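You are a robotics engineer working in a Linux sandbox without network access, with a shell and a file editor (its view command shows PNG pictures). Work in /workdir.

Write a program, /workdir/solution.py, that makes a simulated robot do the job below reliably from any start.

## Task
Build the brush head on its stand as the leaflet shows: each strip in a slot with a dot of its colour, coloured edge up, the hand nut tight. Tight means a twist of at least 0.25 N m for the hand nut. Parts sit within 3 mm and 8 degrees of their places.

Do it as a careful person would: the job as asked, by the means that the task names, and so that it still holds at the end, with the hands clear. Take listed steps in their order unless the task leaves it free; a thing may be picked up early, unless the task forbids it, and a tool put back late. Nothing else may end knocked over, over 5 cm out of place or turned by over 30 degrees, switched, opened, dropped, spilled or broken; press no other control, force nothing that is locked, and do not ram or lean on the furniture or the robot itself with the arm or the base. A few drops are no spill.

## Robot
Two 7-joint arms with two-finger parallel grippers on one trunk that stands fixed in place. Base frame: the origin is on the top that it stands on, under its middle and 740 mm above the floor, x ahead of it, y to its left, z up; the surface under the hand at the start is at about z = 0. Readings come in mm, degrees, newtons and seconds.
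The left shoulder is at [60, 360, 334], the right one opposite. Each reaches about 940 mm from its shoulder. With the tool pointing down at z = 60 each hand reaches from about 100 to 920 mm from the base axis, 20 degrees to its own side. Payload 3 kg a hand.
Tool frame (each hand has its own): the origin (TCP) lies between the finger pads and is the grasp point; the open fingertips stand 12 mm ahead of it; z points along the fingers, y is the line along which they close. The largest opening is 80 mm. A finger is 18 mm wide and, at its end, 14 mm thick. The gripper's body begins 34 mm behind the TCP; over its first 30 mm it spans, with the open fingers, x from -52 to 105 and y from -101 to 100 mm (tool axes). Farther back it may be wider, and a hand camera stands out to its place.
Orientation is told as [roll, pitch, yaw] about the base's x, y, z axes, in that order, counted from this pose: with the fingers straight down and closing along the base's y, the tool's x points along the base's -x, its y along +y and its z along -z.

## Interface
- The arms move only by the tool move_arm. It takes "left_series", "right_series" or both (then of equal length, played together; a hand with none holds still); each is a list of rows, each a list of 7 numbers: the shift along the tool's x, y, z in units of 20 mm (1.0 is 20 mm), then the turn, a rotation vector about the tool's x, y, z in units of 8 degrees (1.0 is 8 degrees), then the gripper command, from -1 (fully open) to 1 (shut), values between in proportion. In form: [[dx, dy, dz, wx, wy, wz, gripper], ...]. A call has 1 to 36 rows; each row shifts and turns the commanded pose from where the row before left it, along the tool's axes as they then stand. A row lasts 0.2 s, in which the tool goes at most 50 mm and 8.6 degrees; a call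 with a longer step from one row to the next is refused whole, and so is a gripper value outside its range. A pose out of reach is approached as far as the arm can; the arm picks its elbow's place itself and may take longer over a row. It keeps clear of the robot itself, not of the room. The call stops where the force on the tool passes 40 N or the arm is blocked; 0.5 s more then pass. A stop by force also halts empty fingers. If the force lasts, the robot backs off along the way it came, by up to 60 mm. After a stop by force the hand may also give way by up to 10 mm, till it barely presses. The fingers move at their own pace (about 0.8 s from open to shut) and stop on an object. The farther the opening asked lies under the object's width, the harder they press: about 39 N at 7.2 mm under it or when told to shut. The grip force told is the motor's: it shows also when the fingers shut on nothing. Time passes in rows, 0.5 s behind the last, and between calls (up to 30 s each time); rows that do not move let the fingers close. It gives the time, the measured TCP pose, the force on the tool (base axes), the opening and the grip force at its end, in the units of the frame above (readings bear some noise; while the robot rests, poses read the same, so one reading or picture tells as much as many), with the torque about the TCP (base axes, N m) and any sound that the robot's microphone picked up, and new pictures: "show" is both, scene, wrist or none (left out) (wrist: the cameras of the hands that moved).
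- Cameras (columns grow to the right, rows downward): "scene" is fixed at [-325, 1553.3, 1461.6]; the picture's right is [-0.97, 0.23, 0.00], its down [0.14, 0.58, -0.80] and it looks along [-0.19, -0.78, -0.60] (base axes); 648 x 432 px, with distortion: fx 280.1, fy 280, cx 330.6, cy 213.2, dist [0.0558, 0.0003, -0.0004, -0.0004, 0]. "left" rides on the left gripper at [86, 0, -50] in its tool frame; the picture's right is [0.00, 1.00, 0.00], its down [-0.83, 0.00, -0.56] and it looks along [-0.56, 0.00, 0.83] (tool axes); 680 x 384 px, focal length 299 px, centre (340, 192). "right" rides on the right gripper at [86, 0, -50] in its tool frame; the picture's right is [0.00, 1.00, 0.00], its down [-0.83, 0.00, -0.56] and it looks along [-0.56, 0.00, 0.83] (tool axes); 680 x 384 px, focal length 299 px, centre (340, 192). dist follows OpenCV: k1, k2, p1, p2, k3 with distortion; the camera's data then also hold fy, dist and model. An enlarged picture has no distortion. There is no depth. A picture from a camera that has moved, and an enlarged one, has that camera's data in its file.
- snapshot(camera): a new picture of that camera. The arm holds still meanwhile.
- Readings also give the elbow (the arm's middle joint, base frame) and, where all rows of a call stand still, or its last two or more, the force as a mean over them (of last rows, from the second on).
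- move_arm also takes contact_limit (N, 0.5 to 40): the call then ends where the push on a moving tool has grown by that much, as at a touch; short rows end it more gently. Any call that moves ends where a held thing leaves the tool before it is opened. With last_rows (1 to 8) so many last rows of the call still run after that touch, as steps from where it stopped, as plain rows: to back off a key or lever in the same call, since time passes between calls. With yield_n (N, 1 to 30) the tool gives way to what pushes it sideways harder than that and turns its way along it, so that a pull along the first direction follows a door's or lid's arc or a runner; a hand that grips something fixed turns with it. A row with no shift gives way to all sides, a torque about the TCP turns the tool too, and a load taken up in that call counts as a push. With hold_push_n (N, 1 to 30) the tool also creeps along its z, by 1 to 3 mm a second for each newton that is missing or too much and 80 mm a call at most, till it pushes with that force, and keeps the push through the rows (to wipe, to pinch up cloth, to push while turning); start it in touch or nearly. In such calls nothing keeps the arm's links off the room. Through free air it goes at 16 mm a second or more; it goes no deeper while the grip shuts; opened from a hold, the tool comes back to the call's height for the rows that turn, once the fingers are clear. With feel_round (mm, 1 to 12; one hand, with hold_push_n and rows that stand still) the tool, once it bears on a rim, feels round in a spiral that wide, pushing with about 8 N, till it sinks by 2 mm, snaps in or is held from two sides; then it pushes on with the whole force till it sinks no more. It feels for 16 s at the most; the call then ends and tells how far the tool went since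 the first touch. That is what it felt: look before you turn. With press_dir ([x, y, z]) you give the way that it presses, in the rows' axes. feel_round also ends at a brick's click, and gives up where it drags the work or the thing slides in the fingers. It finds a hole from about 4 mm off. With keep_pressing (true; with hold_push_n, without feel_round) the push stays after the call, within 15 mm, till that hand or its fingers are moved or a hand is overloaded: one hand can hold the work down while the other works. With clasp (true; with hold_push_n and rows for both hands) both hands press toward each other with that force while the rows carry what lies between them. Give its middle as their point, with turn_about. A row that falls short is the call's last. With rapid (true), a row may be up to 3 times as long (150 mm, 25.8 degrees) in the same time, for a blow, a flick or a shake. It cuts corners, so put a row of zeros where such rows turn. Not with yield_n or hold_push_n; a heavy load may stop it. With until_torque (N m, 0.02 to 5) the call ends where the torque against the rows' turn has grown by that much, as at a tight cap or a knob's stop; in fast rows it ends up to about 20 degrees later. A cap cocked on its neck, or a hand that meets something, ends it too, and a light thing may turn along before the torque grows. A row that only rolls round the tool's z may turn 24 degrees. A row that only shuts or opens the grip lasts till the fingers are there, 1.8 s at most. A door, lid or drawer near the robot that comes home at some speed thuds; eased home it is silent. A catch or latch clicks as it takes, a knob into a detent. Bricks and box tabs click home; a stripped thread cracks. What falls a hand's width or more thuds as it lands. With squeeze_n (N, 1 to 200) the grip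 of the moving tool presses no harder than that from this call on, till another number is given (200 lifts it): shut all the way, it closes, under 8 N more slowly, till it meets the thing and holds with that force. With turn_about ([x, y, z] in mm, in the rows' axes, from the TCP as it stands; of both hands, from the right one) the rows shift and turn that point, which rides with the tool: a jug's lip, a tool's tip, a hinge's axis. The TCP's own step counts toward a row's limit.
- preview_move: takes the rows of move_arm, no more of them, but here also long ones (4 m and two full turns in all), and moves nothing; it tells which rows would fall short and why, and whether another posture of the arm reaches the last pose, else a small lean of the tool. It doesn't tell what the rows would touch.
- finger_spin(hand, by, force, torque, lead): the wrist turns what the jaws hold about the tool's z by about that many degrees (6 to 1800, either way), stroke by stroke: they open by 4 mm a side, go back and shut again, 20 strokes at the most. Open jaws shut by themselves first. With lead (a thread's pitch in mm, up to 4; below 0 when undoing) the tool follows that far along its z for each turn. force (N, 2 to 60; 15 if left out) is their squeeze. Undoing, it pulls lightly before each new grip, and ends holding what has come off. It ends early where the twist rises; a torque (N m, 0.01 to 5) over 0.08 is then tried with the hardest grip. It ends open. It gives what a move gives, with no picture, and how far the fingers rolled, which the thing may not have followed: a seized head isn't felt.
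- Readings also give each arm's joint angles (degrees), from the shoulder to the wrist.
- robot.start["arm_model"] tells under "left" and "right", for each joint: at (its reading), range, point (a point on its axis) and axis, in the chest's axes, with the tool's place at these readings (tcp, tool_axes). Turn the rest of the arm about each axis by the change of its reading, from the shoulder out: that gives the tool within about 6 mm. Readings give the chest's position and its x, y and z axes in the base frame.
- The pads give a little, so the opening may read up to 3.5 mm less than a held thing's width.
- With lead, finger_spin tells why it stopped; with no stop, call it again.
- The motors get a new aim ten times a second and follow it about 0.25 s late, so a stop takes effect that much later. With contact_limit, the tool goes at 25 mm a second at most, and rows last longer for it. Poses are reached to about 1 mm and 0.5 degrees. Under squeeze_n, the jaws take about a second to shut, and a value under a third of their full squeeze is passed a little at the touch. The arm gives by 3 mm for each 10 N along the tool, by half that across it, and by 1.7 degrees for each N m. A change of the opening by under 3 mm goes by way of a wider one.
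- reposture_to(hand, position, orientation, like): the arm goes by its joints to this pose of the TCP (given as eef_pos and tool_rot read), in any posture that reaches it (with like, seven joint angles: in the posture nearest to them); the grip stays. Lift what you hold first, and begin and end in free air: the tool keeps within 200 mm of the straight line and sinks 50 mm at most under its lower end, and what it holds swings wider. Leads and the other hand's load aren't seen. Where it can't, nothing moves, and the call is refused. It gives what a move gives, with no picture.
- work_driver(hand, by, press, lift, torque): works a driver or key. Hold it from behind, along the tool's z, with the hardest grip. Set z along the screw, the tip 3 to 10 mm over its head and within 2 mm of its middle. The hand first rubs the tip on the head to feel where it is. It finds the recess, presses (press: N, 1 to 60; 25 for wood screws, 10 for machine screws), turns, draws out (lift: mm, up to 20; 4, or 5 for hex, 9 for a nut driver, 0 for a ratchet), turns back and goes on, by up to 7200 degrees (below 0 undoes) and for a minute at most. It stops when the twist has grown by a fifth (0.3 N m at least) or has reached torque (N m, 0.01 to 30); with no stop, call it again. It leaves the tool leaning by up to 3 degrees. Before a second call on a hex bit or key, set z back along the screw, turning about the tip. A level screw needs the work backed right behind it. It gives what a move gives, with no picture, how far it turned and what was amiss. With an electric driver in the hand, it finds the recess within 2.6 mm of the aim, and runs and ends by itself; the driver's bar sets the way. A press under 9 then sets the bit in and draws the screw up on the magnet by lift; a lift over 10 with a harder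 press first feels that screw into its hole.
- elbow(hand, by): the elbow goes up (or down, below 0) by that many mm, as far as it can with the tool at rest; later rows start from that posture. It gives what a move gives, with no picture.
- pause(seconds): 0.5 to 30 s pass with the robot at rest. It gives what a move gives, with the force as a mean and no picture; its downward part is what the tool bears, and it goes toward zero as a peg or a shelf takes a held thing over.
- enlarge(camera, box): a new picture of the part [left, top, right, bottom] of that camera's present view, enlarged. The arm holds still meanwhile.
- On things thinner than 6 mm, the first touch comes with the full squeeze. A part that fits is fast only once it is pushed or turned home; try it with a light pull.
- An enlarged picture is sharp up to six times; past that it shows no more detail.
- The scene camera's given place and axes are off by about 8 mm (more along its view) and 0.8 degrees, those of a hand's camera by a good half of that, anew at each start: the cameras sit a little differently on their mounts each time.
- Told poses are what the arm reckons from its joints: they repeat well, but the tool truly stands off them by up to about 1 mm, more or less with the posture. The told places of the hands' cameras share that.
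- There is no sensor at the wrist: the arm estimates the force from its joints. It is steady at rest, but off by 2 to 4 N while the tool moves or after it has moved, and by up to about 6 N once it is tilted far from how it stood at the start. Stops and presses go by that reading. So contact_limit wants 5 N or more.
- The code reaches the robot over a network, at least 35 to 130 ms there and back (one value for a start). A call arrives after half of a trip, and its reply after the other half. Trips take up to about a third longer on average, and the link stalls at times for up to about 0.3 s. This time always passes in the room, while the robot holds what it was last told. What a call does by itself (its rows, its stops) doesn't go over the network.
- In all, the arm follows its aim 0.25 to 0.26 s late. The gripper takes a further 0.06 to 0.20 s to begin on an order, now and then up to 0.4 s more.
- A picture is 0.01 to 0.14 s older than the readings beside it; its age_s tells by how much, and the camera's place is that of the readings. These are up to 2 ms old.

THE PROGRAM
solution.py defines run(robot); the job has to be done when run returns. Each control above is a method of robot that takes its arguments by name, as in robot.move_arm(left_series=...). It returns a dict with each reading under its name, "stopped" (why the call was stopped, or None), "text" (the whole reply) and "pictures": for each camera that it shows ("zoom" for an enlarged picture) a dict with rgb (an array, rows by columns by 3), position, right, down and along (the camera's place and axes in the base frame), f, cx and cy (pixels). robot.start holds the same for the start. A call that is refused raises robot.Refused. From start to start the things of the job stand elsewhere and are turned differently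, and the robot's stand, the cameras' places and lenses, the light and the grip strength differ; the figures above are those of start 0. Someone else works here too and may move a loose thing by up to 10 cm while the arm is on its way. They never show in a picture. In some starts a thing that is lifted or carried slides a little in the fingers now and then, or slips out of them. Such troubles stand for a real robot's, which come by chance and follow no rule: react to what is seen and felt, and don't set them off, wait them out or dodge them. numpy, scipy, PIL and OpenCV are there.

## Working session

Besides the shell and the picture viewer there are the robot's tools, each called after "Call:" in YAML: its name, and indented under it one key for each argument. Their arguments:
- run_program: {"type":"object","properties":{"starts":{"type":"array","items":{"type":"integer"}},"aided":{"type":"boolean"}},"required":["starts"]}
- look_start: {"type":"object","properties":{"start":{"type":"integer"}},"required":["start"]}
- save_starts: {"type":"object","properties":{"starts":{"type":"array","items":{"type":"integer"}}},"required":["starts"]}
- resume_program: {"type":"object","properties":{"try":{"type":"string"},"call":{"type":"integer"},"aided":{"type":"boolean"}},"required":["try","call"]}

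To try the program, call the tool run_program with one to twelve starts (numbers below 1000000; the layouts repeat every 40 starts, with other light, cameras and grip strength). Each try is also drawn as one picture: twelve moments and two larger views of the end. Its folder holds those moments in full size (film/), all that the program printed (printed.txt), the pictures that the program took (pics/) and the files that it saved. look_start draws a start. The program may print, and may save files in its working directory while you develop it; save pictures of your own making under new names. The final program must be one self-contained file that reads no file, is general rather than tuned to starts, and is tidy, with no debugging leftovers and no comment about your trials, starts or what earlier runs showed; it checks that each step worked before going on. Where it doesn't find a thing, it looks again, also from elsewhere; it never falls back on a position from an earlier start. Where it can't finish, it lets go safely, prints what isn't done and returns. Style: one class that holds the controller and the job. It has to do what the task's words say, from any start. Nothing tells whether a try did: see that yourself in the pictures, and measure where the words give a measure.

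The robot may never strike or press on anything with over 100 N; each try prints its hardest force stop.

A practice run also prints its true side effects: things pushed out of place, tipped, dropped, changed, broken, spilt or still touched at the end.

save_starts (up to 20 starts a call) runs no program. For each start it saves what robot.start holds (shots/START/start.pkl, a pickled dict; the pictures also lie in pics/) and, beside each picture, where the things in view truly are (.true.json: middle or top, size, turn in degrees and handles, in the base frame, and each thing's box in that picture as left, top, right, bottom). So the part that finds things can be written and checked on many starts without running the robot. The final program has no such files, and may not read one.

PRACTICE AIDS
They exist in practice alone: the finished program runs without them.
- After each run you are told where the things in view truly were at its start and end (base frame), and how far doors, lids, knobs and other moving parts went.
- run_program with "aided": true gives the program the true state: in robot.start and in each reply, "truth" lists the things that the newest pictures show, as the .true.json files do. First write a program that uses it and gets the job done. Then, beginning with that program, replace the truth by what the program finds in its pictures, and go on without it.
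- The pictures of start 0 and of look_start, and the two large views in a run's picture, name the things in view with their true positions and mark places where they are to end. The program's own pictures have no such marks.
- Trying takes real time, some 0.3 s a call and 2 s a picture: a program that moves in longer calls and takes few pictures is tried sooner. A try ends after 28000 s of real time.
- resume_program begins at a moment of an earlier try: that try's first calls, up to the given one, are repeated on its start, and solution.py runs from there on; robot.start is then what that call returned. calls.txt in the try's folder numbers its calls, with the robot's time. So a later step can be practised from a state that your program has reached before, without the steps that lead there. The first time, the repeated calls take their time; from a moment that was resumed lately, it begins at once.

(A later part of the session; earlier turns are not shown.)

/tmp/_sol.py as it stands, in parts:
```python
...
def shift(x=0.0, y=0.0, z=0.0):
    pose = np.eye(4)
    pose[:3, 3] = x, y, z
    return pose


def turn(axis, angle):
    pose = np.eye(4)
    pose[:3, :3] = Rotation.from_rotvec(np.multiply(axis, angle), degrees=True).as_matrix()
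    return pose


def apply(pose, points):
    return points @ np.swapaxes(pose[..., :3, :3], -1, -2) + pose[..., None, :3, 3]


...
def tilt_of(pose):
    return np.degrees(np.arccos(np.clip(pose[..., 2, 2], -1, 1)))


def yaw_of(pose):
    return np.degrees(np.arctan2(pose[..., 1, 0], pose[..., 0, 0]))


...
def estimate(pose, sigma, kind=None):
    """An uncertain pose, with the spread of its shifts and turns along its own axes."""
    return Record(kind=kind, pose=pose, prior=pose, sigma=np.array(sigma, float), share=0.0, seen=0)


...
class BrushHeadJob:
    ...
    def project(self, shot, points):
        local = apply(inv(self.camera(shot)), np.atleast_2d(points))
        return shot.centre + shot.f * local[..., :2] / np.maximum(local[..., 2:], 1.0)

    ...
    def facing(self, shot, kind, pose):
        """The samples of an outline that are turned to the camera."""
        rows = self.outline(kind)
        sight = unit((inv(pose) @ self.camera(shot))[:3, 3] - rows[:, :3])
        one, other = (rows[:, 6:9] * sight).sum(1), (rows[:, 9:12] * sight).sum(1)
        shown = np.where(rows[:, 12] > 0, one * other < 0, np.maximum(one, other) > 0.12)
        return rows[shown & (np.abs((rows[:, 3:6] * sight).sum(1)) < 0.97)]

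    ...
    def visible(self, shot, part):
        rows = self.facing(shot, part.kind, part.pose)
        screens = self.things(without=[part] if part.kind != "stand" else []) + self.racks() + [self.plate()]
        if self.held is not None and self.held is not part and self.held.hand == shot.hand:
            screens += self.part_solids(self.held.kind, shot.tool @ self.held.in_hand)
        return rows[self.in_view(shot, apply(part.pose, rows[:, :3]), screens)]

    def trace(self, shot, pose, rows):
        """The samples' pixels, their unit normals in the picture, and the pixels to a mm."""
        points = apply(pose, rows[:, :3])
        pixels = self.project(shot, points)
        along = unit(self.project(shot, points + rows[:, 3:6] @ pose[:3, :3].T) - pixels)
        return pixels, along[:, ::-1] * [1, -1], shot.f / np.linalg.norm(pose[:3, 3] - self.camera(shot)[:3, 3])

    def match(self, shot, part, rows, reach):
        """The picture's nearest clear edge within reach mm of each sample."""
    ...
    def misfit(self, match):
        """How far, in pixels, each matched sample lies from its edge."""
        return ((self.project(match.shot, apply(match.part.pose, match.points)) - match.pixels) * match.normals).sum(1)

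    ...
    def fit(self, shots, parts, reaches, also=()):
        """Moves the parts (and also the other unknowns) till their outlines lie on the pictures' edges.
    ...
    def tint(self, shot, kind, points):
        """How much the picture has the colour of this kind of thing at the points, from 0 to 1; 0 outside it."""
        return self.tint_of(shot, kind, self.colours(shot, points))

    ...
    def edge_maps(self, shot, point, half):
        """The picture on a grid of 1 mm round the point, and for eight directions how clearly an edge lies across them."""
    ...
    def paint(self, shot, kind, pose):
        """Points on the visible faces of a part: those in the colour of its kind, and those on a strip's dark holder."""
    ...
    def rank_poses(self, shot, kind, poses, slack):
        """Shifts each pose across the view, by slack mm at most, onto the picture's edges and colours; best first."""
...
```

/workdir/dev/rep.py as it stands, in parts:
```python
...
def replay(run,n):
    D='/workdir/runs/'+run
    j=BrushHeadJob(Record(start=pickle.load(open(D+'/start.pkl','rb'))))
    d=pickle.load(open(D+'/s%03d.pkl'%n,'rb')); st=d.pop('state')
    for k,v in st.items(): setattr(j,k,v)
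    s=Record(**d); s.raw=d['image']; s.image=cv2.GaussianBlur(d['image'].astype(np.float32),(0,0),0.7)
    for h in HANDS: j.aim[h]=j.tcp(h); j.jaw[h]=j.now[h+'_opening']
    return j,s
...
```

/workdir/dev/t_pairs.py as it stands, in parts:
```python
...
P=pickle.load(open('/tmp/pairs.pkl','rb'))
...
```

```bash
cd /workdir; cat src/70_job.py; cat dev/t_pairs.py; cat dev/t_pv.py
```

```text
    # ------------------------------------------------------------------ the job

    def find_kit(self):
        """Finds the stand and the board roughly; gives the pictures taken."""
        for hand in HANDS:
            self.rise(hand, 350)
        shots, best = [], (0.0, None)
        for hand, x, y in (("right", 290, -30), ("left", 290, 380), ("right", 330, -400), ("left", 330, 700), ("left", 420, 150)):
            if len(shots) >= 2 and best[0] > 0.5:
                break
            for shot in self.wide_look([hand], (x, y, 0), 480):
                shots.append(shot)
                best = max(best, self.spot_kit(shot), key=lambda entry: entry[0])
        if best[0] < 0.2:
            raise RuntimeError("found no stand")
        self.stand = estimate(best[1], (20, 20, 0.2, 0.05, 0.05, 6), "stand")
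        self.board = best[1] @ shift(-25, 0, -BOARD_TOP)
        self.leaflet = self.spot_leaflet(shots)
        return shots

    def calibrate(self, shots):
        """Looks at the kit from all sides, which gives its pose and how the cameras sit; tells whether all fits."""
        for hand, side in zip(HANDS, (1, -1)):
            for x, y, distance, slant, yaw in ((-70, 190, 400, 0, 0), (-20, 70, 290, 25, 0), (-20, 70, 290, 0, 75),
                                               (-20, 70, 290, 0, -75), (-20, 70, 290, 15, 170), (-90, 0, 380, 0, 0)):
                shots += self.wide_look([hand], apply(self.stand.pose, np.array([[x, side * y, 0]]))[0], distance, slant, -side * yaw)
        for lens in self.lens.values():
            lens.pose = lens.prior
        cameras = list(self.lens.values()) + [shot.wobble for shot in shots]
        for _ in range(2):
            matches = [self.coarse_match(shot, self.stand) for shot in shots]
            for _ in range(3):
                self.adjust(matches, [self.stand] + list(self.lens.values()))
        self.fit(shots, [self.stand], (6, 4, 2), cameras)
        self.board = self.stand.pose @ shift(-25, 0, -BOARD_TOP)
        strips = [estimate(self.rack_pose(colour, i), (3, 2, 0.3, 0.7, 0.3, 1), colour) for colour in COLOURS for i in range(4)]
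        self.loose = list(strips)
        self.fit(shots, [self.stand] + strips, (2, 1, 0.7), cameras)
        self.board = shift(*self.stand.pose[:2, 3]) @ turn(Z, yaw_of(self.stand.pose)) @ shift(-25)
        self.loose = [strip for strip in strips if strip.share > 0.45]
        return self.stand.share > 0.6

    def survey(self):
        """Finds the kit and all its parts."""
        shots = self.find_kit()
        if not self.calibrate(shots):
            shots = self.find_kit()
            if not self.calibrate(shots):
                raise RuntimeError("could not measure the stand")
        self.leaflet = self.spot_leaflet(shots)
        self.builders = [hand for hand in HANDS if self.plan_mount(hand, "ring", DOWN)]
        if not self.builders:
            raise RuntimeError("no arm reaches the stand")
        self.examine("washer", self.post().pose[:3, 3] + (POST_TOP + 2) * Z)
        for kind in ("hub", "flange", "nut", "ring", "washer"):
            self.look_for(kind, shots, STEPS.count(kind), [])
        for kind in NAMES:
            if len(self.loose_parts(kind)) < STEPS.count(kind):
                self.search(kind, STEPS.count(kind), self.stand.pose[:3, 3])

    def finished_head(self):
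        """The parts of the head as they will stand when it is built."""
        built, self.built = self.built, []
        for kind in STEPS:
            self.built.append(estimate(self.seats(kind)[0], np.ones(6), kind))
        built, self.built = self.built, built
        return built

    def stays_in_reach(self, part):
        """Whether the part could still be fetched with the whole head in the way."""
        built, self.built = self.built, self.finished_head()
        ways = self.plan_fetch(part)
        self.built = built
        return bool(ways)

    def clear_the_way(self):
        """Moves the parts for the last steps that the growing head would shut in."""
        for kind in STEPS[-4:]:
            for _ in range(3):
                parts = self.loose_parts(kind)
                if len(parts) < STEPS.count(kind) or any(self.stays_in_reach(part) for part in parts):
                    break
                self.shift_part(parts[0])

    def look_at_stand(self, hand):
        """Measures the stand and the hub on it from where the hand is; looks round for it if it has moved."""
        before = self.stand.pose
        tip = before[:3, 3] + TIP * Z
        shots = [self.close_shot(hand, tip - 95 * Z, 75), self.close_shot(hand, tip - 18 * Z, 26)]
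        self.stand.prior = self.stand.pose = shift(*before[:2, 3], BOARD_TOP) @ turn(Z, yaw_of(before))
        self.stand.sigma = np.array([3, 3, 0.6, 0.1, 0.1, 3])
        self.fit(shots, [self.stand], (4, 3, 2, 1.2, 0.8, 0.5))
        if self.stand.share < 0.45:
            shot = self.wide_shot(hand)
            poses = [before @ turn(Z, yaw) for yaw in range(-42, 43, 4)]
            self.stand.prior = self.stand.pose = self.rank_poses(shot, "stand", poses, 110)[0][1]
            self.stand.prior[:3, 3] = self.cast(shot, self.project(shot, self.stand.pose[:3, 3]), before[2, 3])[0]
            self.stand.sigma[:2] = 10
            self.fit([shot], [self.stand], (10, 6, 3, 1.5))
            if self.stand.share < 0.45:
                self.stand.pose = before
                return False
        for part in self.built:
            part.pose = self.stand.pose @ inv(before) @ part.pose
        return np.linalg.norm(self.stand.pose[:3, 3] - before[:3, 3]) < 8

    def look_at_hub(self, hand):
        """Measures the hub, which has some play on the spindle; tells whether it is where it was."""
        hub = next(part for part in self.built if part.kind == "hub")
        fresh = estimate(hub.pose, (2, 2, 0.3, 0.3, 0.3, 4), "hub")
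        fresh.prior = shift(*hub.pose[:2, 3], self.stand.pose[2, 3] + HUB_MIDDLE) @ turn(Z, yaw_of(hub.pose))
        shot = self.close_shot(hand, hub.pose[:3, 3] + ROUND["hub"][1] / 2 * Z, 36)
        self.built = [fresh if part is hub else part for part in self.built]
        self.fit([shot], [fresh], (2, 1.2, 0.7, 0.4))
        if fresh.share > 0.65:
            return True
        fresh.pose = hub.pose
        return False

    def lower_onto(self, seat):
        """Lowers the held part toward its seat by feel; tells whether it went on far enough to be let go."""
        part, hand = self.held, self.held.hand
        kind, base, half = part.kind, self.stand.pose[2, 3], self.drop_of(part.kind, seat)
        _, over, last = self.mount_path(kind, seat, part.in_hand)
        bottom = (last @ part.in_hand)[2, 3] - half

        def with_bottom_at(height):
            return shift(z=max(height - bottom, 0)) @ last

        if kind in COLOURS:
            entry = seat[2, 3] + half + 1
            inside, enough = entry - 9, entry - 25
        else:
            entry, inside = base + TIP, base + SHOULDER - 6
            enough = {"nut": entry - 3.5, "washer": entry - 8}.get(kind, max(base + SHOULDER - 10, bottom + 3))
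        if (self.move(hand, over, 25) and self.move(hand, with_bottom_at(entry + 12), 14)
                and self.home_in(hand, with_bottom_at(entry + 6), 3) and self.home_in(hand, with_bottom_at(entry + 3), 3)
                and self.home_in(hand, with_bottom_at(inside), 1.8, contact_limit=7) and inside > bottom):
            self.move(hand, last, 3.5, contact_limit=12)
        if not self.holds() or (self.tcp(hand) @ part.in_hand)[2, 3] - half < enough:
            return True
        self.move(hand, over, 12)
        return False

    def find_on_stand(self, hand, kind, seat):
        """The part on its seat or stuck somewhere over it, or None if the picture shows neither."""
        shot = self.close_shot(hand, seat[:3, 3] + self.drop_of(kind, seat) * Z, 55)
        spins = {"nut": range(0, 45, 5), "hub": (-4, 0, 4)}.get(kind, [0])
        pose = self.rank_poses(shot, kind, [seat @ turn(Z, spin) for spin in spins], 0)[0][1]
        part = estimate(pose, (1, 1, 0.5, 1.2, 1.2, 4), kind)
        self.fit([shot], [part], (2, 1.2, 0.7))
        if part.share < 0.8:
            reach = 50 if kind in COLOURS else self.stand.pose[2, 3] + TIP + self.drop_of(kind, seat) - seat[2, 3]
            spins = {"nut": spins, "hub": range(-40, 41, 8)}.get(kind, [0])
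            poses = [seat @ shift(z=lift) @ turn(Z, spin) for lift in np.arange(3, reach, 2.0) for spin in spins]
            raised = estimate(self.rank_poses(shot, kind, poses, 1)[0][1], (1, 1, 2, 5, 5, 4), kind)
            self.fit([shot], [raised], (2, 1.2, 0.7))
            part = raised if raised.share > part.share + 0.08 else part
        return part if part.share > 0.55 and part.seen >= 20 else None

    def check_seat(self, hand, kind, seat, fast):
        """Looks whether a part has come down to its seat, and notes it as built or, if not or not fast, as loose."""
        part = self.find_on_stand(hand, kind, seat)
        for yaw in (60, -60):
            if part is None or part.pose[2, 3] > seat[2, 3] + 2:
                viewer = self.go_look([hand], seat[:3, 3], 230, 15, yaw)
                part = self.find_on_stand(viewer, kind, seat) if viewer else part
        if part is None:
            return False
        if part.pose[2, 3] > seat[2, 3] + 2 or not fast:
            self.loose.append(part)
            return False
        part.pose = part.pose if kind == "hub" else seat
        if kind == "hub":
            part.pose[2, 3] = seat[2, 3]
        self.built.append(part)
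        return True

    def go_to_stand(self):
        """Carries the held part to a view of the stand; gives the way on from there, or None."""
        part = self.held
        for _ in range(4):
            ways = self.plan_mount(part.hand, part.kind, part.in_hand) if self.holds() and self.look_in_hand() else []
            if not ways:
                return None
            if self.enter(ways[0]):
                return ways[0]
        return None

    def mount_held(self, kind):
        """Puts the part in the hand on the stand, if it is of this kind; tells whether it sits there."""
        part, hand = self.held, self.held.hand
        way = None
        for nudge in NUDGES:
            way = way or self.go_to_stand()
            if way is None or part.kind != kind:
                break
            self.move(hand, way.path[0], 25)
            self.settle(hand)
            planned = part.in_hand
            if not (self.holds() and ((kind in COLOURS and self.look_at_hub(hand)) or self.look_at_stand(hand))
                    and self.look_in_hand() and part.kind == kind and part.in_hand[:3, 2] @ planned[:3, 2] > 0.995):
                way = None
                continue
            seat = self.seats(kind)[way.index]
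            if self.lower_onto(seat @ shift(*nudge) @ shift(LEAD_IN * (kind in COLOURS))):
                return self.leave_on_stand(part, way, seat)
        if self.holds():
            self.set_down()
        return False

    def leave_on_stand(self, part, way, seat):
        """Lets go of a part that is on its way down, a nut after tightening it, and checks that it is seated."""
        hand = part.hand
        fast = part.kind != "nut" or (self.held is not None and "rose to the torque" in self.spin(hand, 1, TIGHT))
        if self.held is not None:
            self.let_go()
        self.move(hand, shift(z=way.path[1][2, 3] - self.aim[hand][2, 3]) @ self.aim[hand], 15)
        self.move(hand, way.path[0], 25)
        self.settle(hand)
        return self.check_seat(hand, part.kind, seat, fast)

    def choose(self, kind):
        """The loose part of this kind to use next, with the ways to fetch it."""
        parts = self.loose_parts(kind)
        if kind in COLOURS:
            parts.sort(key=lambda part: (part.pose[2, 2] < 0.9, part.pose[0, 3]))
        elif len(parts) > 1:
            parts.sort(key=self.stays_in_reach)
        return parts[0], self.plan_fetch(parts[0])

    def do_step(self, kind):
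        """Mounts one part; finds parts again that have moved or fallen."""
        self.last_seen = None
        for _ in range(24):
            needed = STEPS[len(self.built):].count(kind)
            if len(self.loose_parts(kind)) < needed and self.last_seen is not None:
                self.search(kind, needed, self.last_seen)
                self.last_seen = None
            if not self.loose_parts(kind) and not self.search(kind, 1, self.stand.pose[:3, 3]):
                raise RuntimeError(f"found no {NAMES[kind]}")
            part, ways = self.choose(kind)
            if not ways:
                self.shift_part(part)
            elif self.pick(part, ways[0]) and self.mount_held(kind):
                return
        raise RuntimeError(f"could not mount the {NAMES[kind]}")

    def withdraw(self):
        """Puts down what is still held and takes both hands out of the way."""
        if self.holds():
            self.set_down()
        for hand in HANDS:
            self.park(hand)

    def run(self):
        try:
            self.survey()
            self.clear_the_way()
            for kind in STEPS:
                self.do_step(kind)
        except (RuntimeError, self.robot.Refused) as trouble:
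            print(f"Stopped: {trouble}. Not done:", ", ".join(NAMES[kind] for kind in STEPS[len(self.built):]))
        try:
            self.withdraw()
        except (RuntimeError, self.robot.Refused) as trouble:
            print(f"The hands are not clear: {trouble}")
        if len(self.built) == len(STEPS):
            print("The brush head is built and its nut is tight.")


def run(robot):
    BrushHeadJob(robot).run()
from rep import *
P=pickle.load(open('/tmp/pairs.pkl','rb'))
def test(i):
    run,k,c,tilt,a,b,far=P[i]; c=np.array(c,float)
    j,s1=replay(run,a); _,s2=replay(run,b); j.loose=[p for p in j.loose if np.linalg.norm(p.pose[:3,3]-c)>22]
    rng=np.random.default_rng(i); pt=j.cast(s1,j.project(s1,c+rng.uniform(-10,10,3)),{'hub':34,'washer':20,'red':30,'blue':30}.get(k,14))[0]
    S=iter([s1,s2]); left=[2]
    def go(point,shots): return 'left' if len(shots)<2 else None
    j.go_see=go; j.sees=lambda *a:False; j.close_shot=lambda *a:next(S)
    t=time.time(); p=j.examine(k,pt); t=time.time()-t
    if p is None: return j,(s1,s2),p,'%d %s %s t%d %d %d NONE'%(i,run,k,tilt,a,b),False
    e=p.pose[:3,3]-c; dt=tilt_of(p.pose)-tilt
    if k in('ring','flange','washer'): dt=min(tilt_of(p.pose),180-tilt_of(p.pose))-min(tilt,180-tilt)
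    ok=np.abs(e).max()<2 and abs(dt)<4 and p.kind==k
    return j,(s1,s2),p,'%d %s %s t%d %d %d %s err %s dt %.0f s%.2f/%d %.1fs'%(i,run,k,tilt,a,b,p.kind,np.round(e,1),dt,p.share,p.seen,t),ok
if __name__=='__main__':
    sel=[i for i in range(len(P)) if (P[i][1] in COLOURS)==(sys.argv[1]=='s')]; good=0
    if len(sys.argv)>2: sel=sel[int(sys.argv[2])::2]
    for i in sel:
        *_,txt,ok=test(i); good+=ok
        if not ok: print(txt,flush=True)
    print(good,len(sel))
from t_pairs import *
ims=[]
for i in map(int,sys.argv[1:]):
    run,k,c,tilt,a,b,far=P[i]; c=np.array(c,float)
    j,s1=replay(run,a); _,s2=replay(run,b); j.loose=[p for p in j.loose if np.linalg.norm(p.pose[:3,3]-c)>22]
    rng=np.random.default_rng(i); pt=j.cast(s1,j.project(s1,c+rng.uniform(-10,10,3)),{'hub':34,'washer':20,'red':30,'blue':30}.get(k,14))[0]
    g1=j.guesses(s1,k,pt); p1=max(g1,key=j.merit); ok1=j.is_seen([s1],p1,0.52)
    g2=j.guesses(s2,k,p1.pose[:3,3] if ok1 else pt); p2=max(g2,key=j.merit)
    X_=[j.cross_check([s1,s2],s,g) for s,G in ((s1,g1),(s2,g2)) for g in G]; p=max(X_,key=j.merit)
    f=lambda p:'%s %s t%.0f s%.2f/%d'%(p.kind,np.round(p.pose[:3,3]-c,1),tilt_of(p.pose),p.share,p.seen)
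    print(i,run,k,c,tilt,'|',f(p1),ok1,'|',f(p2),'|',f(p),'like %.2f'%max(j.likeness(s,p.kind,p.pose) for s in (s1,s2)))
    for s in (s1,s2):
        im=overlay(j,s,[p],1,1.2); cv2.putText(im,'%d'%i,(5,20),0,0.7,(0,255,255),2); ims.append(im[:,120:560])
sheet(ims,4,'/workdir/pics/m1.png',0.85)
```

```bash
cd /workdir/dev; cat rep.py; ls /tmp/pairs.pkl; OMP_NUM_THREADS=1 python3 t_pv.py 171 175 177 180 182 193
```

```text
from lib import *
def replay(run,n):
    D='/workdir/runs/'+run
    j=BrushHeadJob(Record(start=pickle.load(open(D+'/start.pkl','rb'))))
    d=pickle.load(open(D+'/s%03d.pkl'%n,'rb')); st=d.pop('state')
    for k,v in st.items(): setattr(j,k,v)
    s=Record(**d); s.raw=d['image']; s.image=cv2.GaussianBlur(d['image'].astype(np.float32),(0,0),0.7)
    for h in HANDS: j.aim[h]=j.tcp(h); j.jaw[h]=j.now[h+'_opening']
    return j,s
def fits(run,n):
    return [Record(kind=k,pose=p,share=sh) for ns,k,p,sh in pickle.load(open('/workdir/runs/'+run+'/fits.pkl','rb')) if n in ns]
def view(items,out='/workdir/pics/m1.png',cols=2,k=1,scale=1.0,gain=1.2):
    ims=[]
    for it in items:
        run,n=it[:2]; j,s=replay(run,n); F=fits(run,n); mode=it[2] if len(it)>2 else 'b'
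        F=[] if mode=='n' or not F else [max(F,key=lambda f:f.share)] if mode=='b' else F[-1:]
        if F: j.loose=[p for p in j.loose if p.kind!=F[0].kind or np.linalg.norm(p.pose[:3,3]-F[0].pose[:3,3])>10]; j.built=[p for p in j.built if p.kind!=F[0].kind or np.linalg.norm(p.pose[:3,3]-F[0].pose[:3,3])>10]
        if F and j.held is not None and j.held.kind==F[0].kind: j.held=None
        im=overlay(j,s,F,k,gain); cv2.putText(im,'%s %d'%(run[4:],n),(5,20),0,0.6,(0,255,255),2); ims.append(im)
    sheet(ims,cols,out,scale)
if __name__=='__main__':
    items=[];run=None
    for a in sys.argv[1:]:
        if '_' in a: run=a
        elif a[-1] in 'nl': items.append((run,int(a[:-1]),a[-1]))
        else: items.append((run,int(a)))
    view(items,cols=2 if len(items)<=6 else 3,scale=1 if len(items)<=6 else 0.7)
/tmp/pairs.pkl
171 022_start35 red [276. 230.  17.] 90 | red [ 0.8 -0.7  6.1] t73 s0.75/66 True | red [30.5  6.8  0.8] t89 s0.62/40 | red [-0.5 -0.   1.6] t67 s0.56/156 like 0.46
175 022_start35 red [ 225. -121.   17.] 90 | red [-0.5 -1.  11.3] t95 s0.72/78 True | red [ 1.8  1.9 -5.8] t91 s0.78/90 | red [ 2.8  1.5 -5.9] t90 s0.68/156 like 1.00
177 022_start35 red [258. 218.  17.] 90 | red [-0.3  0.7 -1.2] t71 s0.81/90 False | red [-0.8  1.7 -5.9] t92 s0.89/66 | red [ 1.2  1.1 -3.6] t89 s0.77/132 like 1.00
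180 022_start35 red [245. 210.  16.] 90 | red [-0.3 -0.1  1.4] t88 s0.98/66 True | red [ 7.3 11.  35.3] t91 s0.58/66 | red [ -2.5  -0.8 -14.7] t90 s0.65/156 like 0.99
182 022_start35 red [207. 204.  16.] 92 | red [ 5.5 -2.3 -4.2] t93 s0.60/90 True | red [ 15.9 -15.3  49.4] t93 s0.47/51 | red [ 10.3 -13.   33.5] t94 s0.44/143 like 0.17
193 022_start38 red [ 290. -268.   23.] 90 | red [18.2 11.3 19.6] t109 s0.42/65 False | red [ 1.4  0.7 -1.9] t90 s0.92/83 | red [ 5.5  4.6 -5. ] t121 s0.62/190 like 0.93
```

View /workdir/pics/m1.png

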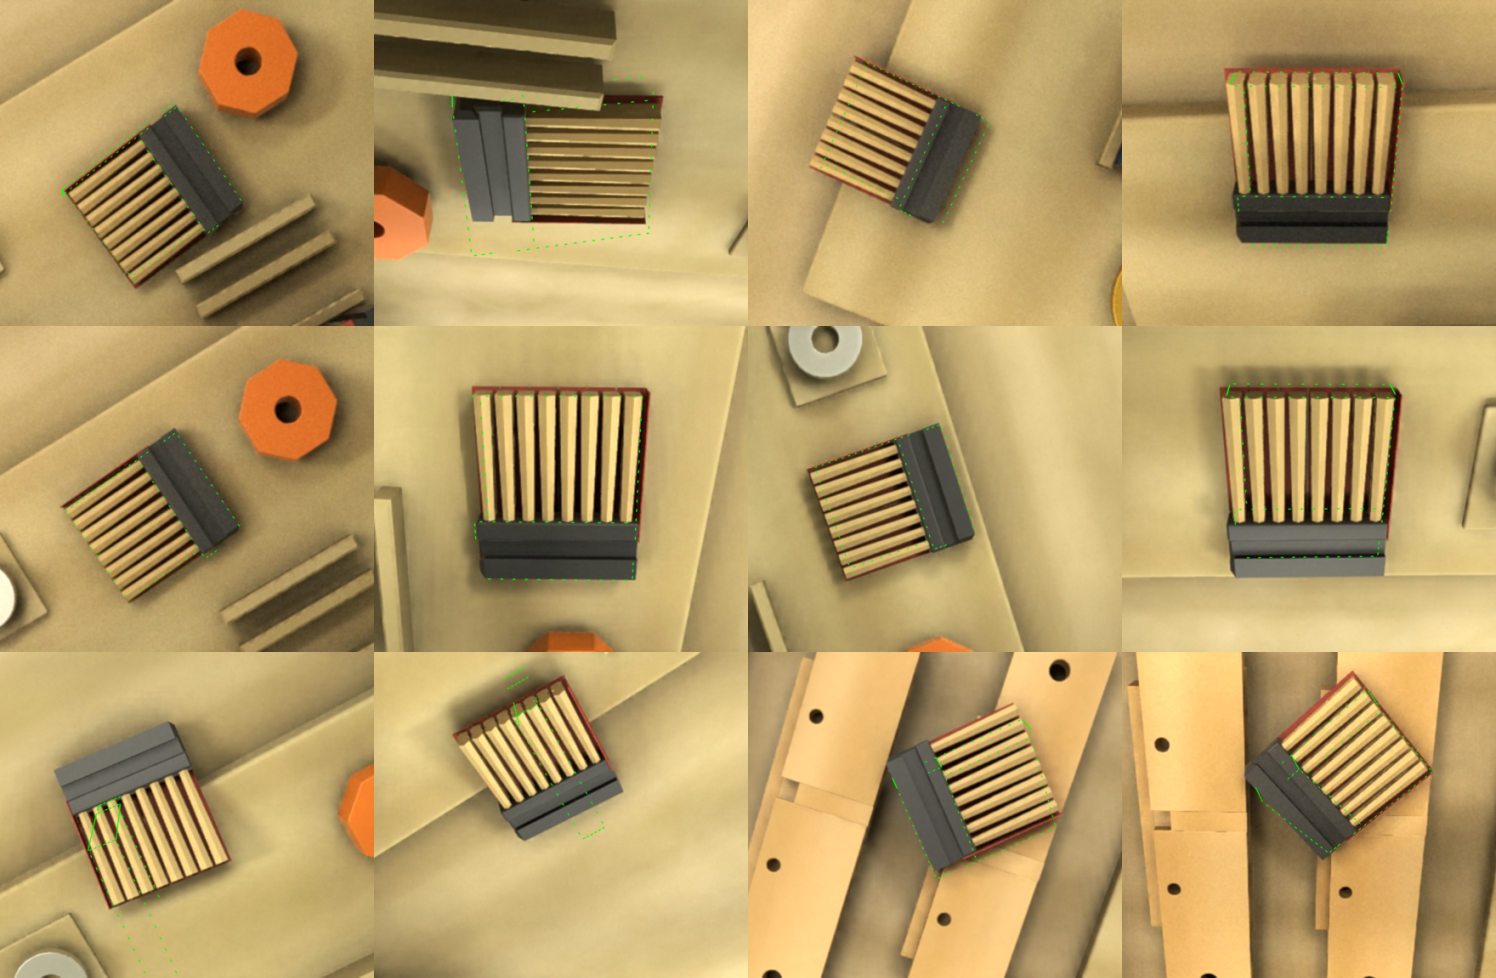

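```bash
cd /workdir/dev; cat > t_bu.py <<'EOF'
from t_pairs import *
ims=[]
for i in map(int,sys.argv[1:]):
    run,k,c,tilt,a,b,far=P[i]; c=np.array(c,float)
    j,s1=replay(run,a); _,s2=replay(run,b); j.loose=[p for p in j.loose if np.linalg.norm(p.pose[:3,3]-c)>22]
    poses=[shift(*c)@turn(Z,h)@turn(X,90) for h in range(0,360,2)]
    pose=j.rank_poses(s1,k,poses,1)[0][1]
    p=estimate(pose,(1,1,1,3,3,3),k); j.fit([s1,s2],[p],(1.5,1,0.7),[s1.wobble,s2.wobble])
    print(i,np.round(p.pose[:3,3]-c,1),'t%.0f s%.2f/%d'%(tilt_of(p.pose),p.share,p.seen))
    for s in (s1,s2):
        rows=j.visible(s,p); m=j.match(s,p,rows,0.7); good=m.points[np.abs(j.misfit(m))<0.7+0.25*m.scale]
        im=np.clip(s.raw*1.2,0,255).astype(np.uint8)[...,::-1].copy(); im=cv2.resize(im,None,fx=2,fy=2,interpolation=cv2.INTER_CUBIC)
        for r in rows:
            ok=(np.abs(good-r[:3]).sum(1)<1e-6).any(); u=(j.project(s,apply(p.pose,r[None,:3]))[0]+0.5)*2
            cv2.circle(im,tuple(int(x) for x in u),2,(0,255,0) if ok else (255,0,255),-1)
        u=(j.project(s,p.pose[:3,3])[0]*2).astype(int); im=cv2.copyMakeBorder(im,300,300,300,300,0)
        ims.append(im[u[1]+20:u[1]+580,u[0]+20:u[0]+580])
cv2.imwrite('/workdir/pics/m1.png',np.vstack([np.hstack(ims[i:i+4]) for i in range(0,len(ims),4)])[::1,::1])
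im=cv2.imread('/workdir/pics/m1.png'); cv2.imwrite('/workdir/pics/m1.png',cv2.resize(im,None,fx=0.75,fy=0.75,interpolation=cv2.INTER_AREA))
EOF
OMP_NUM_THREADS=1 python3 t_bu.py 171 175 177 180 182 193
```

```text
171 [-0.5 -0.1 -0.5] t90 s0.88/152
175 [ 1.  -0.5  0. ] t90 s0.36/156
177 [ 0.   0.6 -0.1] t89 s0.77/150
180 [-0.4 -0.3 -0.6] t90 s0.88/150
182 [ 0.6  0.7 -0.8] t90 s0.41/162
193 [ 0.1 -0.8  0.5] t87 s0.55/132
```

View /workdir/pics/m1.png

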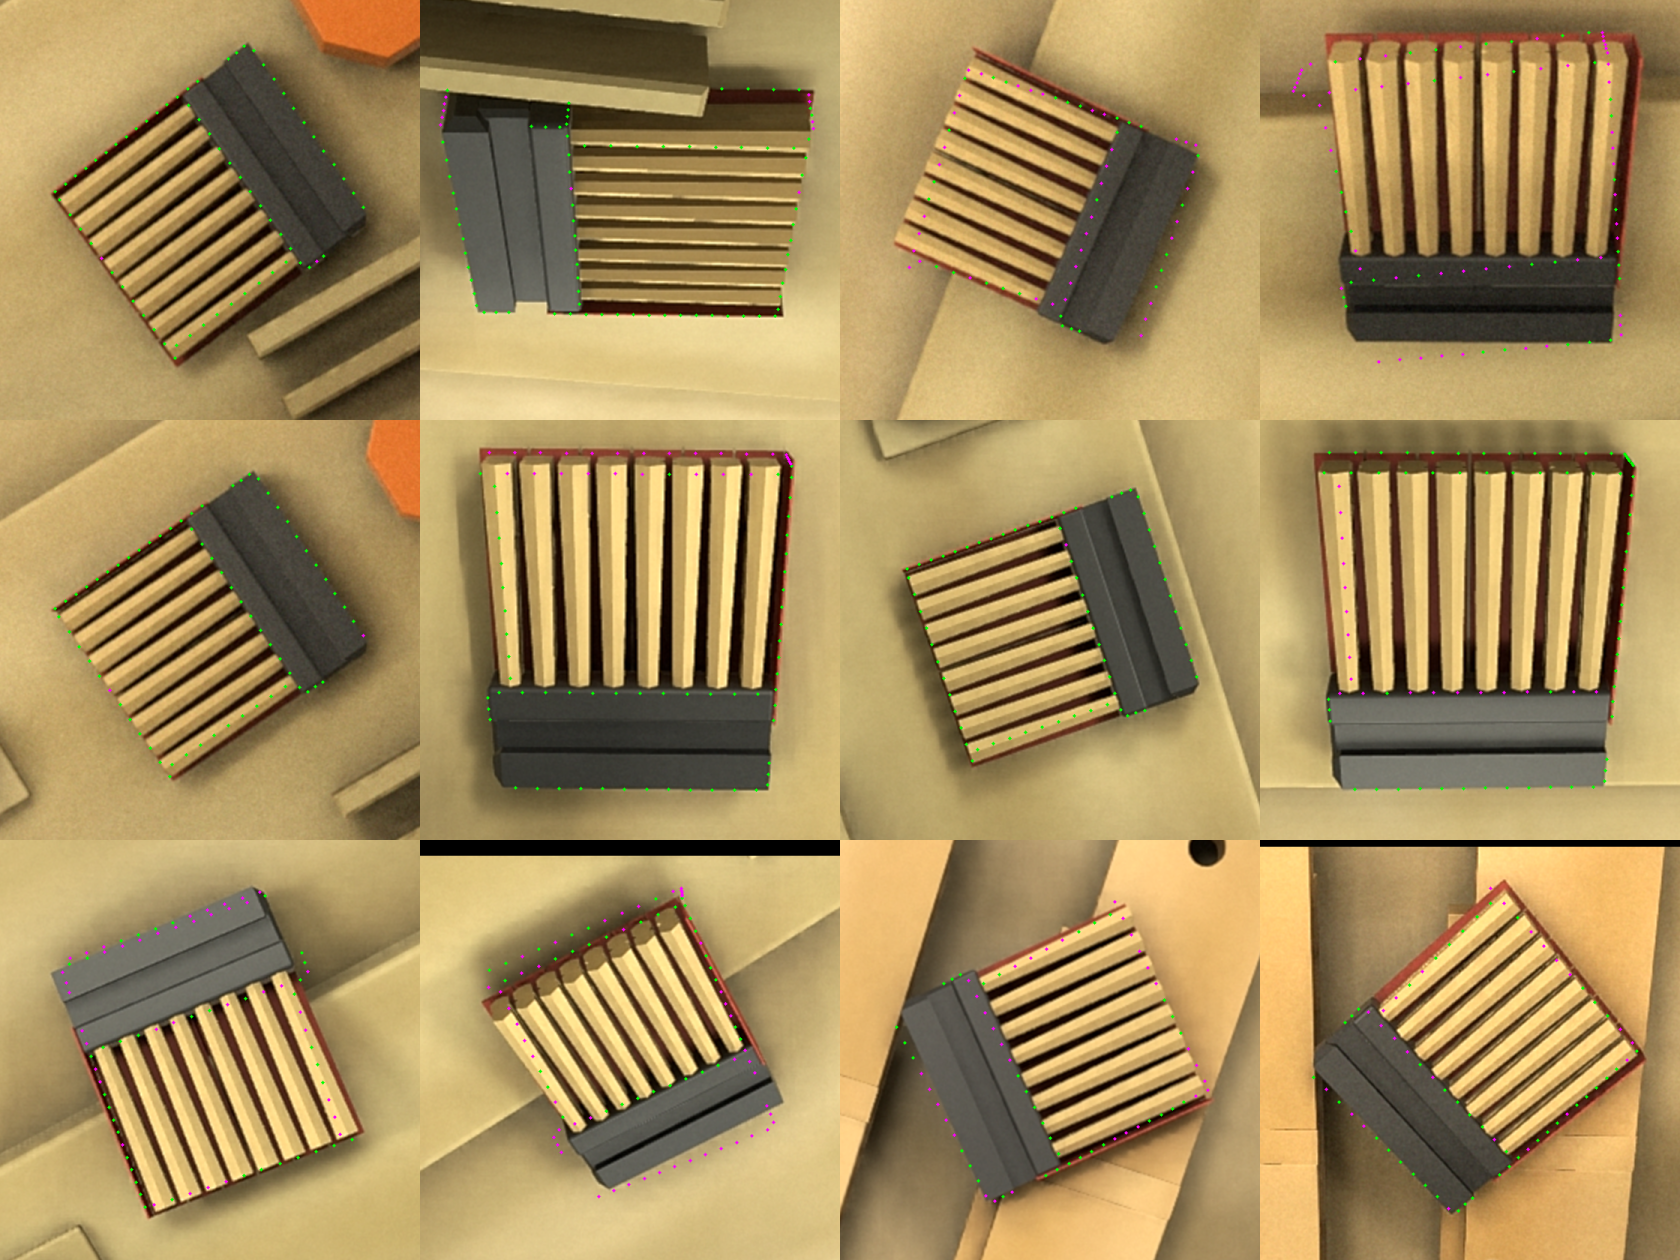

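```bash
cd /workdir/dev; cat mk_pairs.py; sed -i 's/pose=j.rank_poses(s1,k,poses,1)/pose=j.rank_poses(s1,k,poses,6)/; s/(1.5,1,0.7),\[s1/(2.5,1.5,1,0.7),[s1/; s/(1,1,1,3,3,3)/(3,3,3,5,5,5)/' t_bu.py; OMP_NUM_THREADS=1 python3 t_bu.py 175 182 193 181; python3 - <<'EOF'
import sys; sys.path.insert(0,'/workdir/dev')
from t_pairs import *
for i in (175,182,193):
    run,k,c,tilt,a,b,far=P[i]
    for n in (a,b):
        j,s=replay(run,n)
        print(i,n,[ {x:t[x] for x in t if x not in('box','name')} for t in s.truth if 'strip' in t['name'] and np.linalg.norm(np.array(t['centre'])-c)<15])
EOF
```

```text
"""groups of close shots of the same resting loose part, by truth"""
from rep import *
import os,collections
out=[]
for run in sorted(r for r in os.listdir('/workdir/runs') if r[:3] in sys.argv[1:]):
    D='/workdir/runs/'+run; G=collections.defaultdict(list)
    if not os.path.exists(D+'/fits.pkl'): continue
    for f in sorted(os.listdir(D)):
        if not (f[0]=='s' and f[1:4].isdigit()): continue
        n=int(f[1:4]); d=pickle.load(open(D+'/'+f,'rb')); st=d['state']
        if d['f']<400 or st['stand'] is None or st['held'] is not None: continue
        cam=d['told']
        for t in d['truth']:
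            k=KIND.get(t['name'])
            if k in (None,'stand'): continue
            c=np.array(t['centre']); l=apply(inv(cam),c[None])[0]; px=d['f']*l[:2]/l[2]+d['centre']-np.array(d['image'].shape[1::-1])/2
            if c[2]>70 or l[2]<60 or np.abs(px).max()*l[2]/d['f']>32: continue
            if np.hypot(*(c[:2]-st['stand'].pose[:2,3]))<6: continue
            if k in COLOURS and t['tilt']<3 and abs(abs(c[1]-st['stand'].pose[1,3])-160)<4: continue
            G[(k,tuple(c),t['tilt'],t.get('yaw'))].append((n,cam[:3,3],l[2]))
    for (k,c,tilt,_),L in G.items():
        far=[e for e in L if e[2]>190]
        if not far: continue
        a=far[0]; u=unit(a[1]-c); rest=[(e[2]>190,-abs(unit(e[1]-c)@u-0.8),e[0]) for e in L if unit(e[1]-c)@u<0.95]
        if rest: out.append((run,k,c,tilt,a[0],max(rest)[2],max(rest)[0]))
pickle.dump(out,open('/tmp/pairs.pkl','wb')); print(len(out),collections.Counter((o[1],o[3]>3,o[6]) for o in out))
175 [ 1.1 -0.3 -1.3] t91 s0.37/156
182 [ 6.9  2.8 -0.8] t89 s0.38/162
193 [ 2.8  2.3 -0.6] t95 s0.77/155
181 [1.2 1.1 3.2] t88 s0.75/156
175 159 [{'centre': [225.0, -121.0, 17.0], 'size': [58.0, 9.0, 49.0], 'yaw': 177.0, 'tilt': 90, 'foot_top_z': [12.0, 21.0]}]
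175 161 [{'centre': [225.0, -121.0, 17.0], 'size': [58.0, 9.0, 49.0], 'yaw': 177.0, 'tilt': 90, 'foot_top_z': [12.0, 21.0]}]
182 222 [{'centre': [207.0, 204.0, 16.0], 'size': [58.0, 9.0, 49.0], 'yaw': -6.0, 'tilt': 92, 'foot_top_z': [0.0, 32.0]}]
182 229 [{'centre': [207.0, 204.0, 16.0], 'size': [58.0, 9.0, 49.0], 'yaw': -6.0, 'tilt': 92, 'foot_top_z': [0.0, 32.0]}]
193 120 [{'centre': [290.0, -268.0, 23.0], 'size': [58.0, 9.0, 49.0], 'yaw': 132.0, 'tilt': 90, 'foot_top_z': [18.0, 27.0]}]
193 123 [{'centre': [290.0, -268.0, 23.0], 'size': [58.0, 9.0, 49.0], 'yaw': 132.0, 'tilt': 90, 'foot_top_z': [18.0, 27.0]}]
```

View /workdir/pics/m1.png

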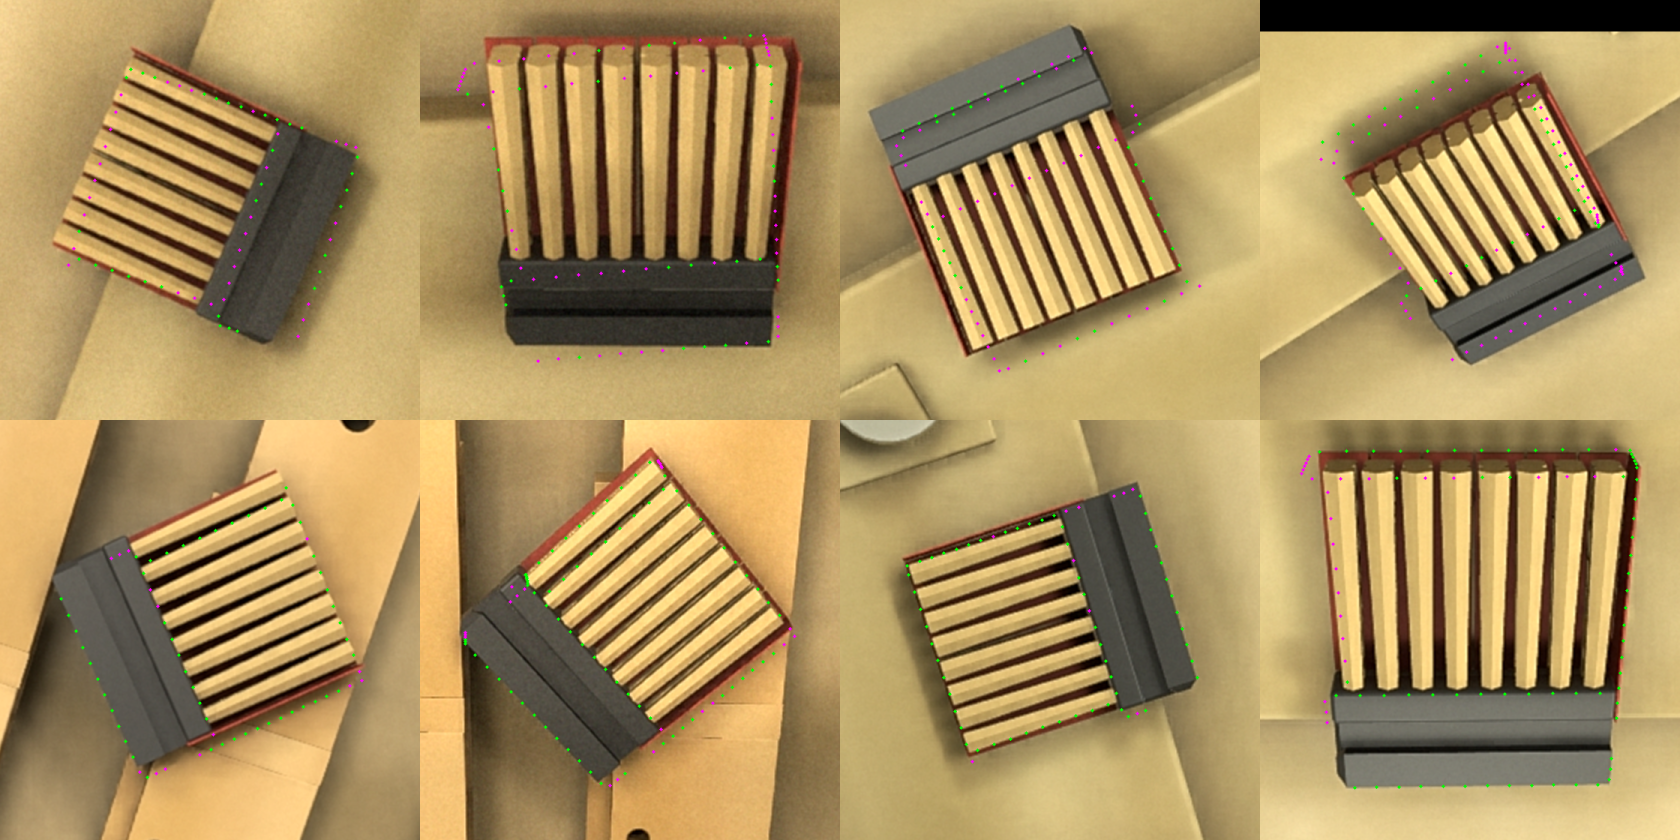

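```bash
cd /workdir/dev; cat > t_bu2.py <<'EOF'
from t_pairs import *
ims=[]
for i,yaw in ((175,177),(193,132),(181,None),(171,None)):
    run,k,c,tilt,a,b,far=P[i]; c=np.array(c,float)
    j,s1=replay(run,a); _,s2=replay(run,b); j.loose=[p for p in j.loose if np.linalg.norm(p.pose[:3,3]-c)>22]
    t=[t for t in s1.truth if 'strip' in t['name'] and np.linalg.norm(np.array(t['centre'])-c)<3][0]
    for s in (s1,s2):
        R=j.rank_poses(s,k,[shift(*c)@turn(Z,t['yaw']+h)@turn(X,90) for h in (0,180)],1)
        B=j.rank_poses(s,k,[shift(*c)@turn(Z,h)@turn(X,90) for h in range(0,360,2)],6)
        pose=R[0][1]
        print(i,t['yaw'],'true %.3f'%R[0][0],'best %.3f'%B[0][0],np.round(B[0][1][:3,3]-c,1),'%.0f'%yaw_of(B[0][1]), [np.round(j.tint(s,q,pts).mean(),2) for q,pts in zip((k,'holder'),j.paint(s,k,pose))],[np.round(j.tint(s,q,pts).mean(),2) for q,pts in zip((k,'holder'),j.paint(s,k,B[0][1]))])
        patch,maps,mid,sc=j.edge_maps(s,c,50)
        rows=j.facing(s,k,pose); px,nm,_=j.trace(s,pose,rows); L=np.round(np.arctan2(nm[:,1],nm[:,0])*8/np.pi).astype(int)%8
        vis=[np.clip(patch*1.2,0,255).astype(np.uint8)[...,::-1]]
        for l in np.bincount(L,minlength=8).argsort()[::-1][:2]:
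            im=cv2.cvtColor((np.clip(maps[l],0,1)*255).astype(np.uint8),cv2.COLOR_GRAY2BGR); im=cv2.resize(im,None,fx=3,fy=3,interpolation=cv2.INTER_NEAREST)
            for u in ((px[L==l]-mid)/sc+50)*3+1: cv2.circle(im,tuple(int(x) for x in u),1,(0,0,255),-1)
            vis.append(im)
        vis[0]=cv2.resize(vis[0],None,fx=3,fy=3); ims.append(np.hstack(vis))
cv2.imwrite('/workdir/pics/m1.png',np.vstack([np.hstack(ims[i:i+2]) for i in range(0,len(ims),2)]))
EOF
OMP_NUM_THREADS=1 python3 t_bu2.py
```

```text
175 177.0 true 1.250 best 1.322 [ 1.3 -0.5  0.1] -176 [np.float32(0.0), np.float32(1.0)] [np.float32(0.03), np.float32(1.0)]
175 177.0 true 1.471 best 1.539 [-0.7  2.  -0.6] 176 [np.float32(0.01), np.float32(1.0)] [np.float32(0.12), np.float32(1.0)]
193 132.0 true 0.651 best 0.861 [3.5 2.2 0.6] 132 [np.float32(0.04), np.float32(0.35)] [np.float32(0.22), np.float32(0.44)]
193 132.0 true 1.965 best 1.965 [0.9 1.  0.5] 132 [np.float32(0.36), np.float32(0.98)] [np.float32(0.36), np.float32(0.98)]
181 0.0 true 1.547 best 1.617 [0.3 0.9 0.2] 2 [np.float32(0.09), np.float32(0.98)] [np.float32(0.11), np.float32(0.98)]
181 0.0 true 0.653 best 1.137 [ 4.3  2.  -2.7] 0 [np.float32(0.2), np.float32(0.02)] [np.float32(0.22), np.float32(0.53)]
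171 -83.0 true 1.399 best 1.429 [ 0.5  0.9 -0. ] -82 [np.float32(0.0), np.float32(1.0)] [np.float32(0.0), np.float32(1.0)]
171 -83.0 true 0.988 best 1.012 [0. 0. 0.] -82 [np.float32(0.01), np.float32(0.47)] [np.float32(0.06), np.float32(0.47)]
```

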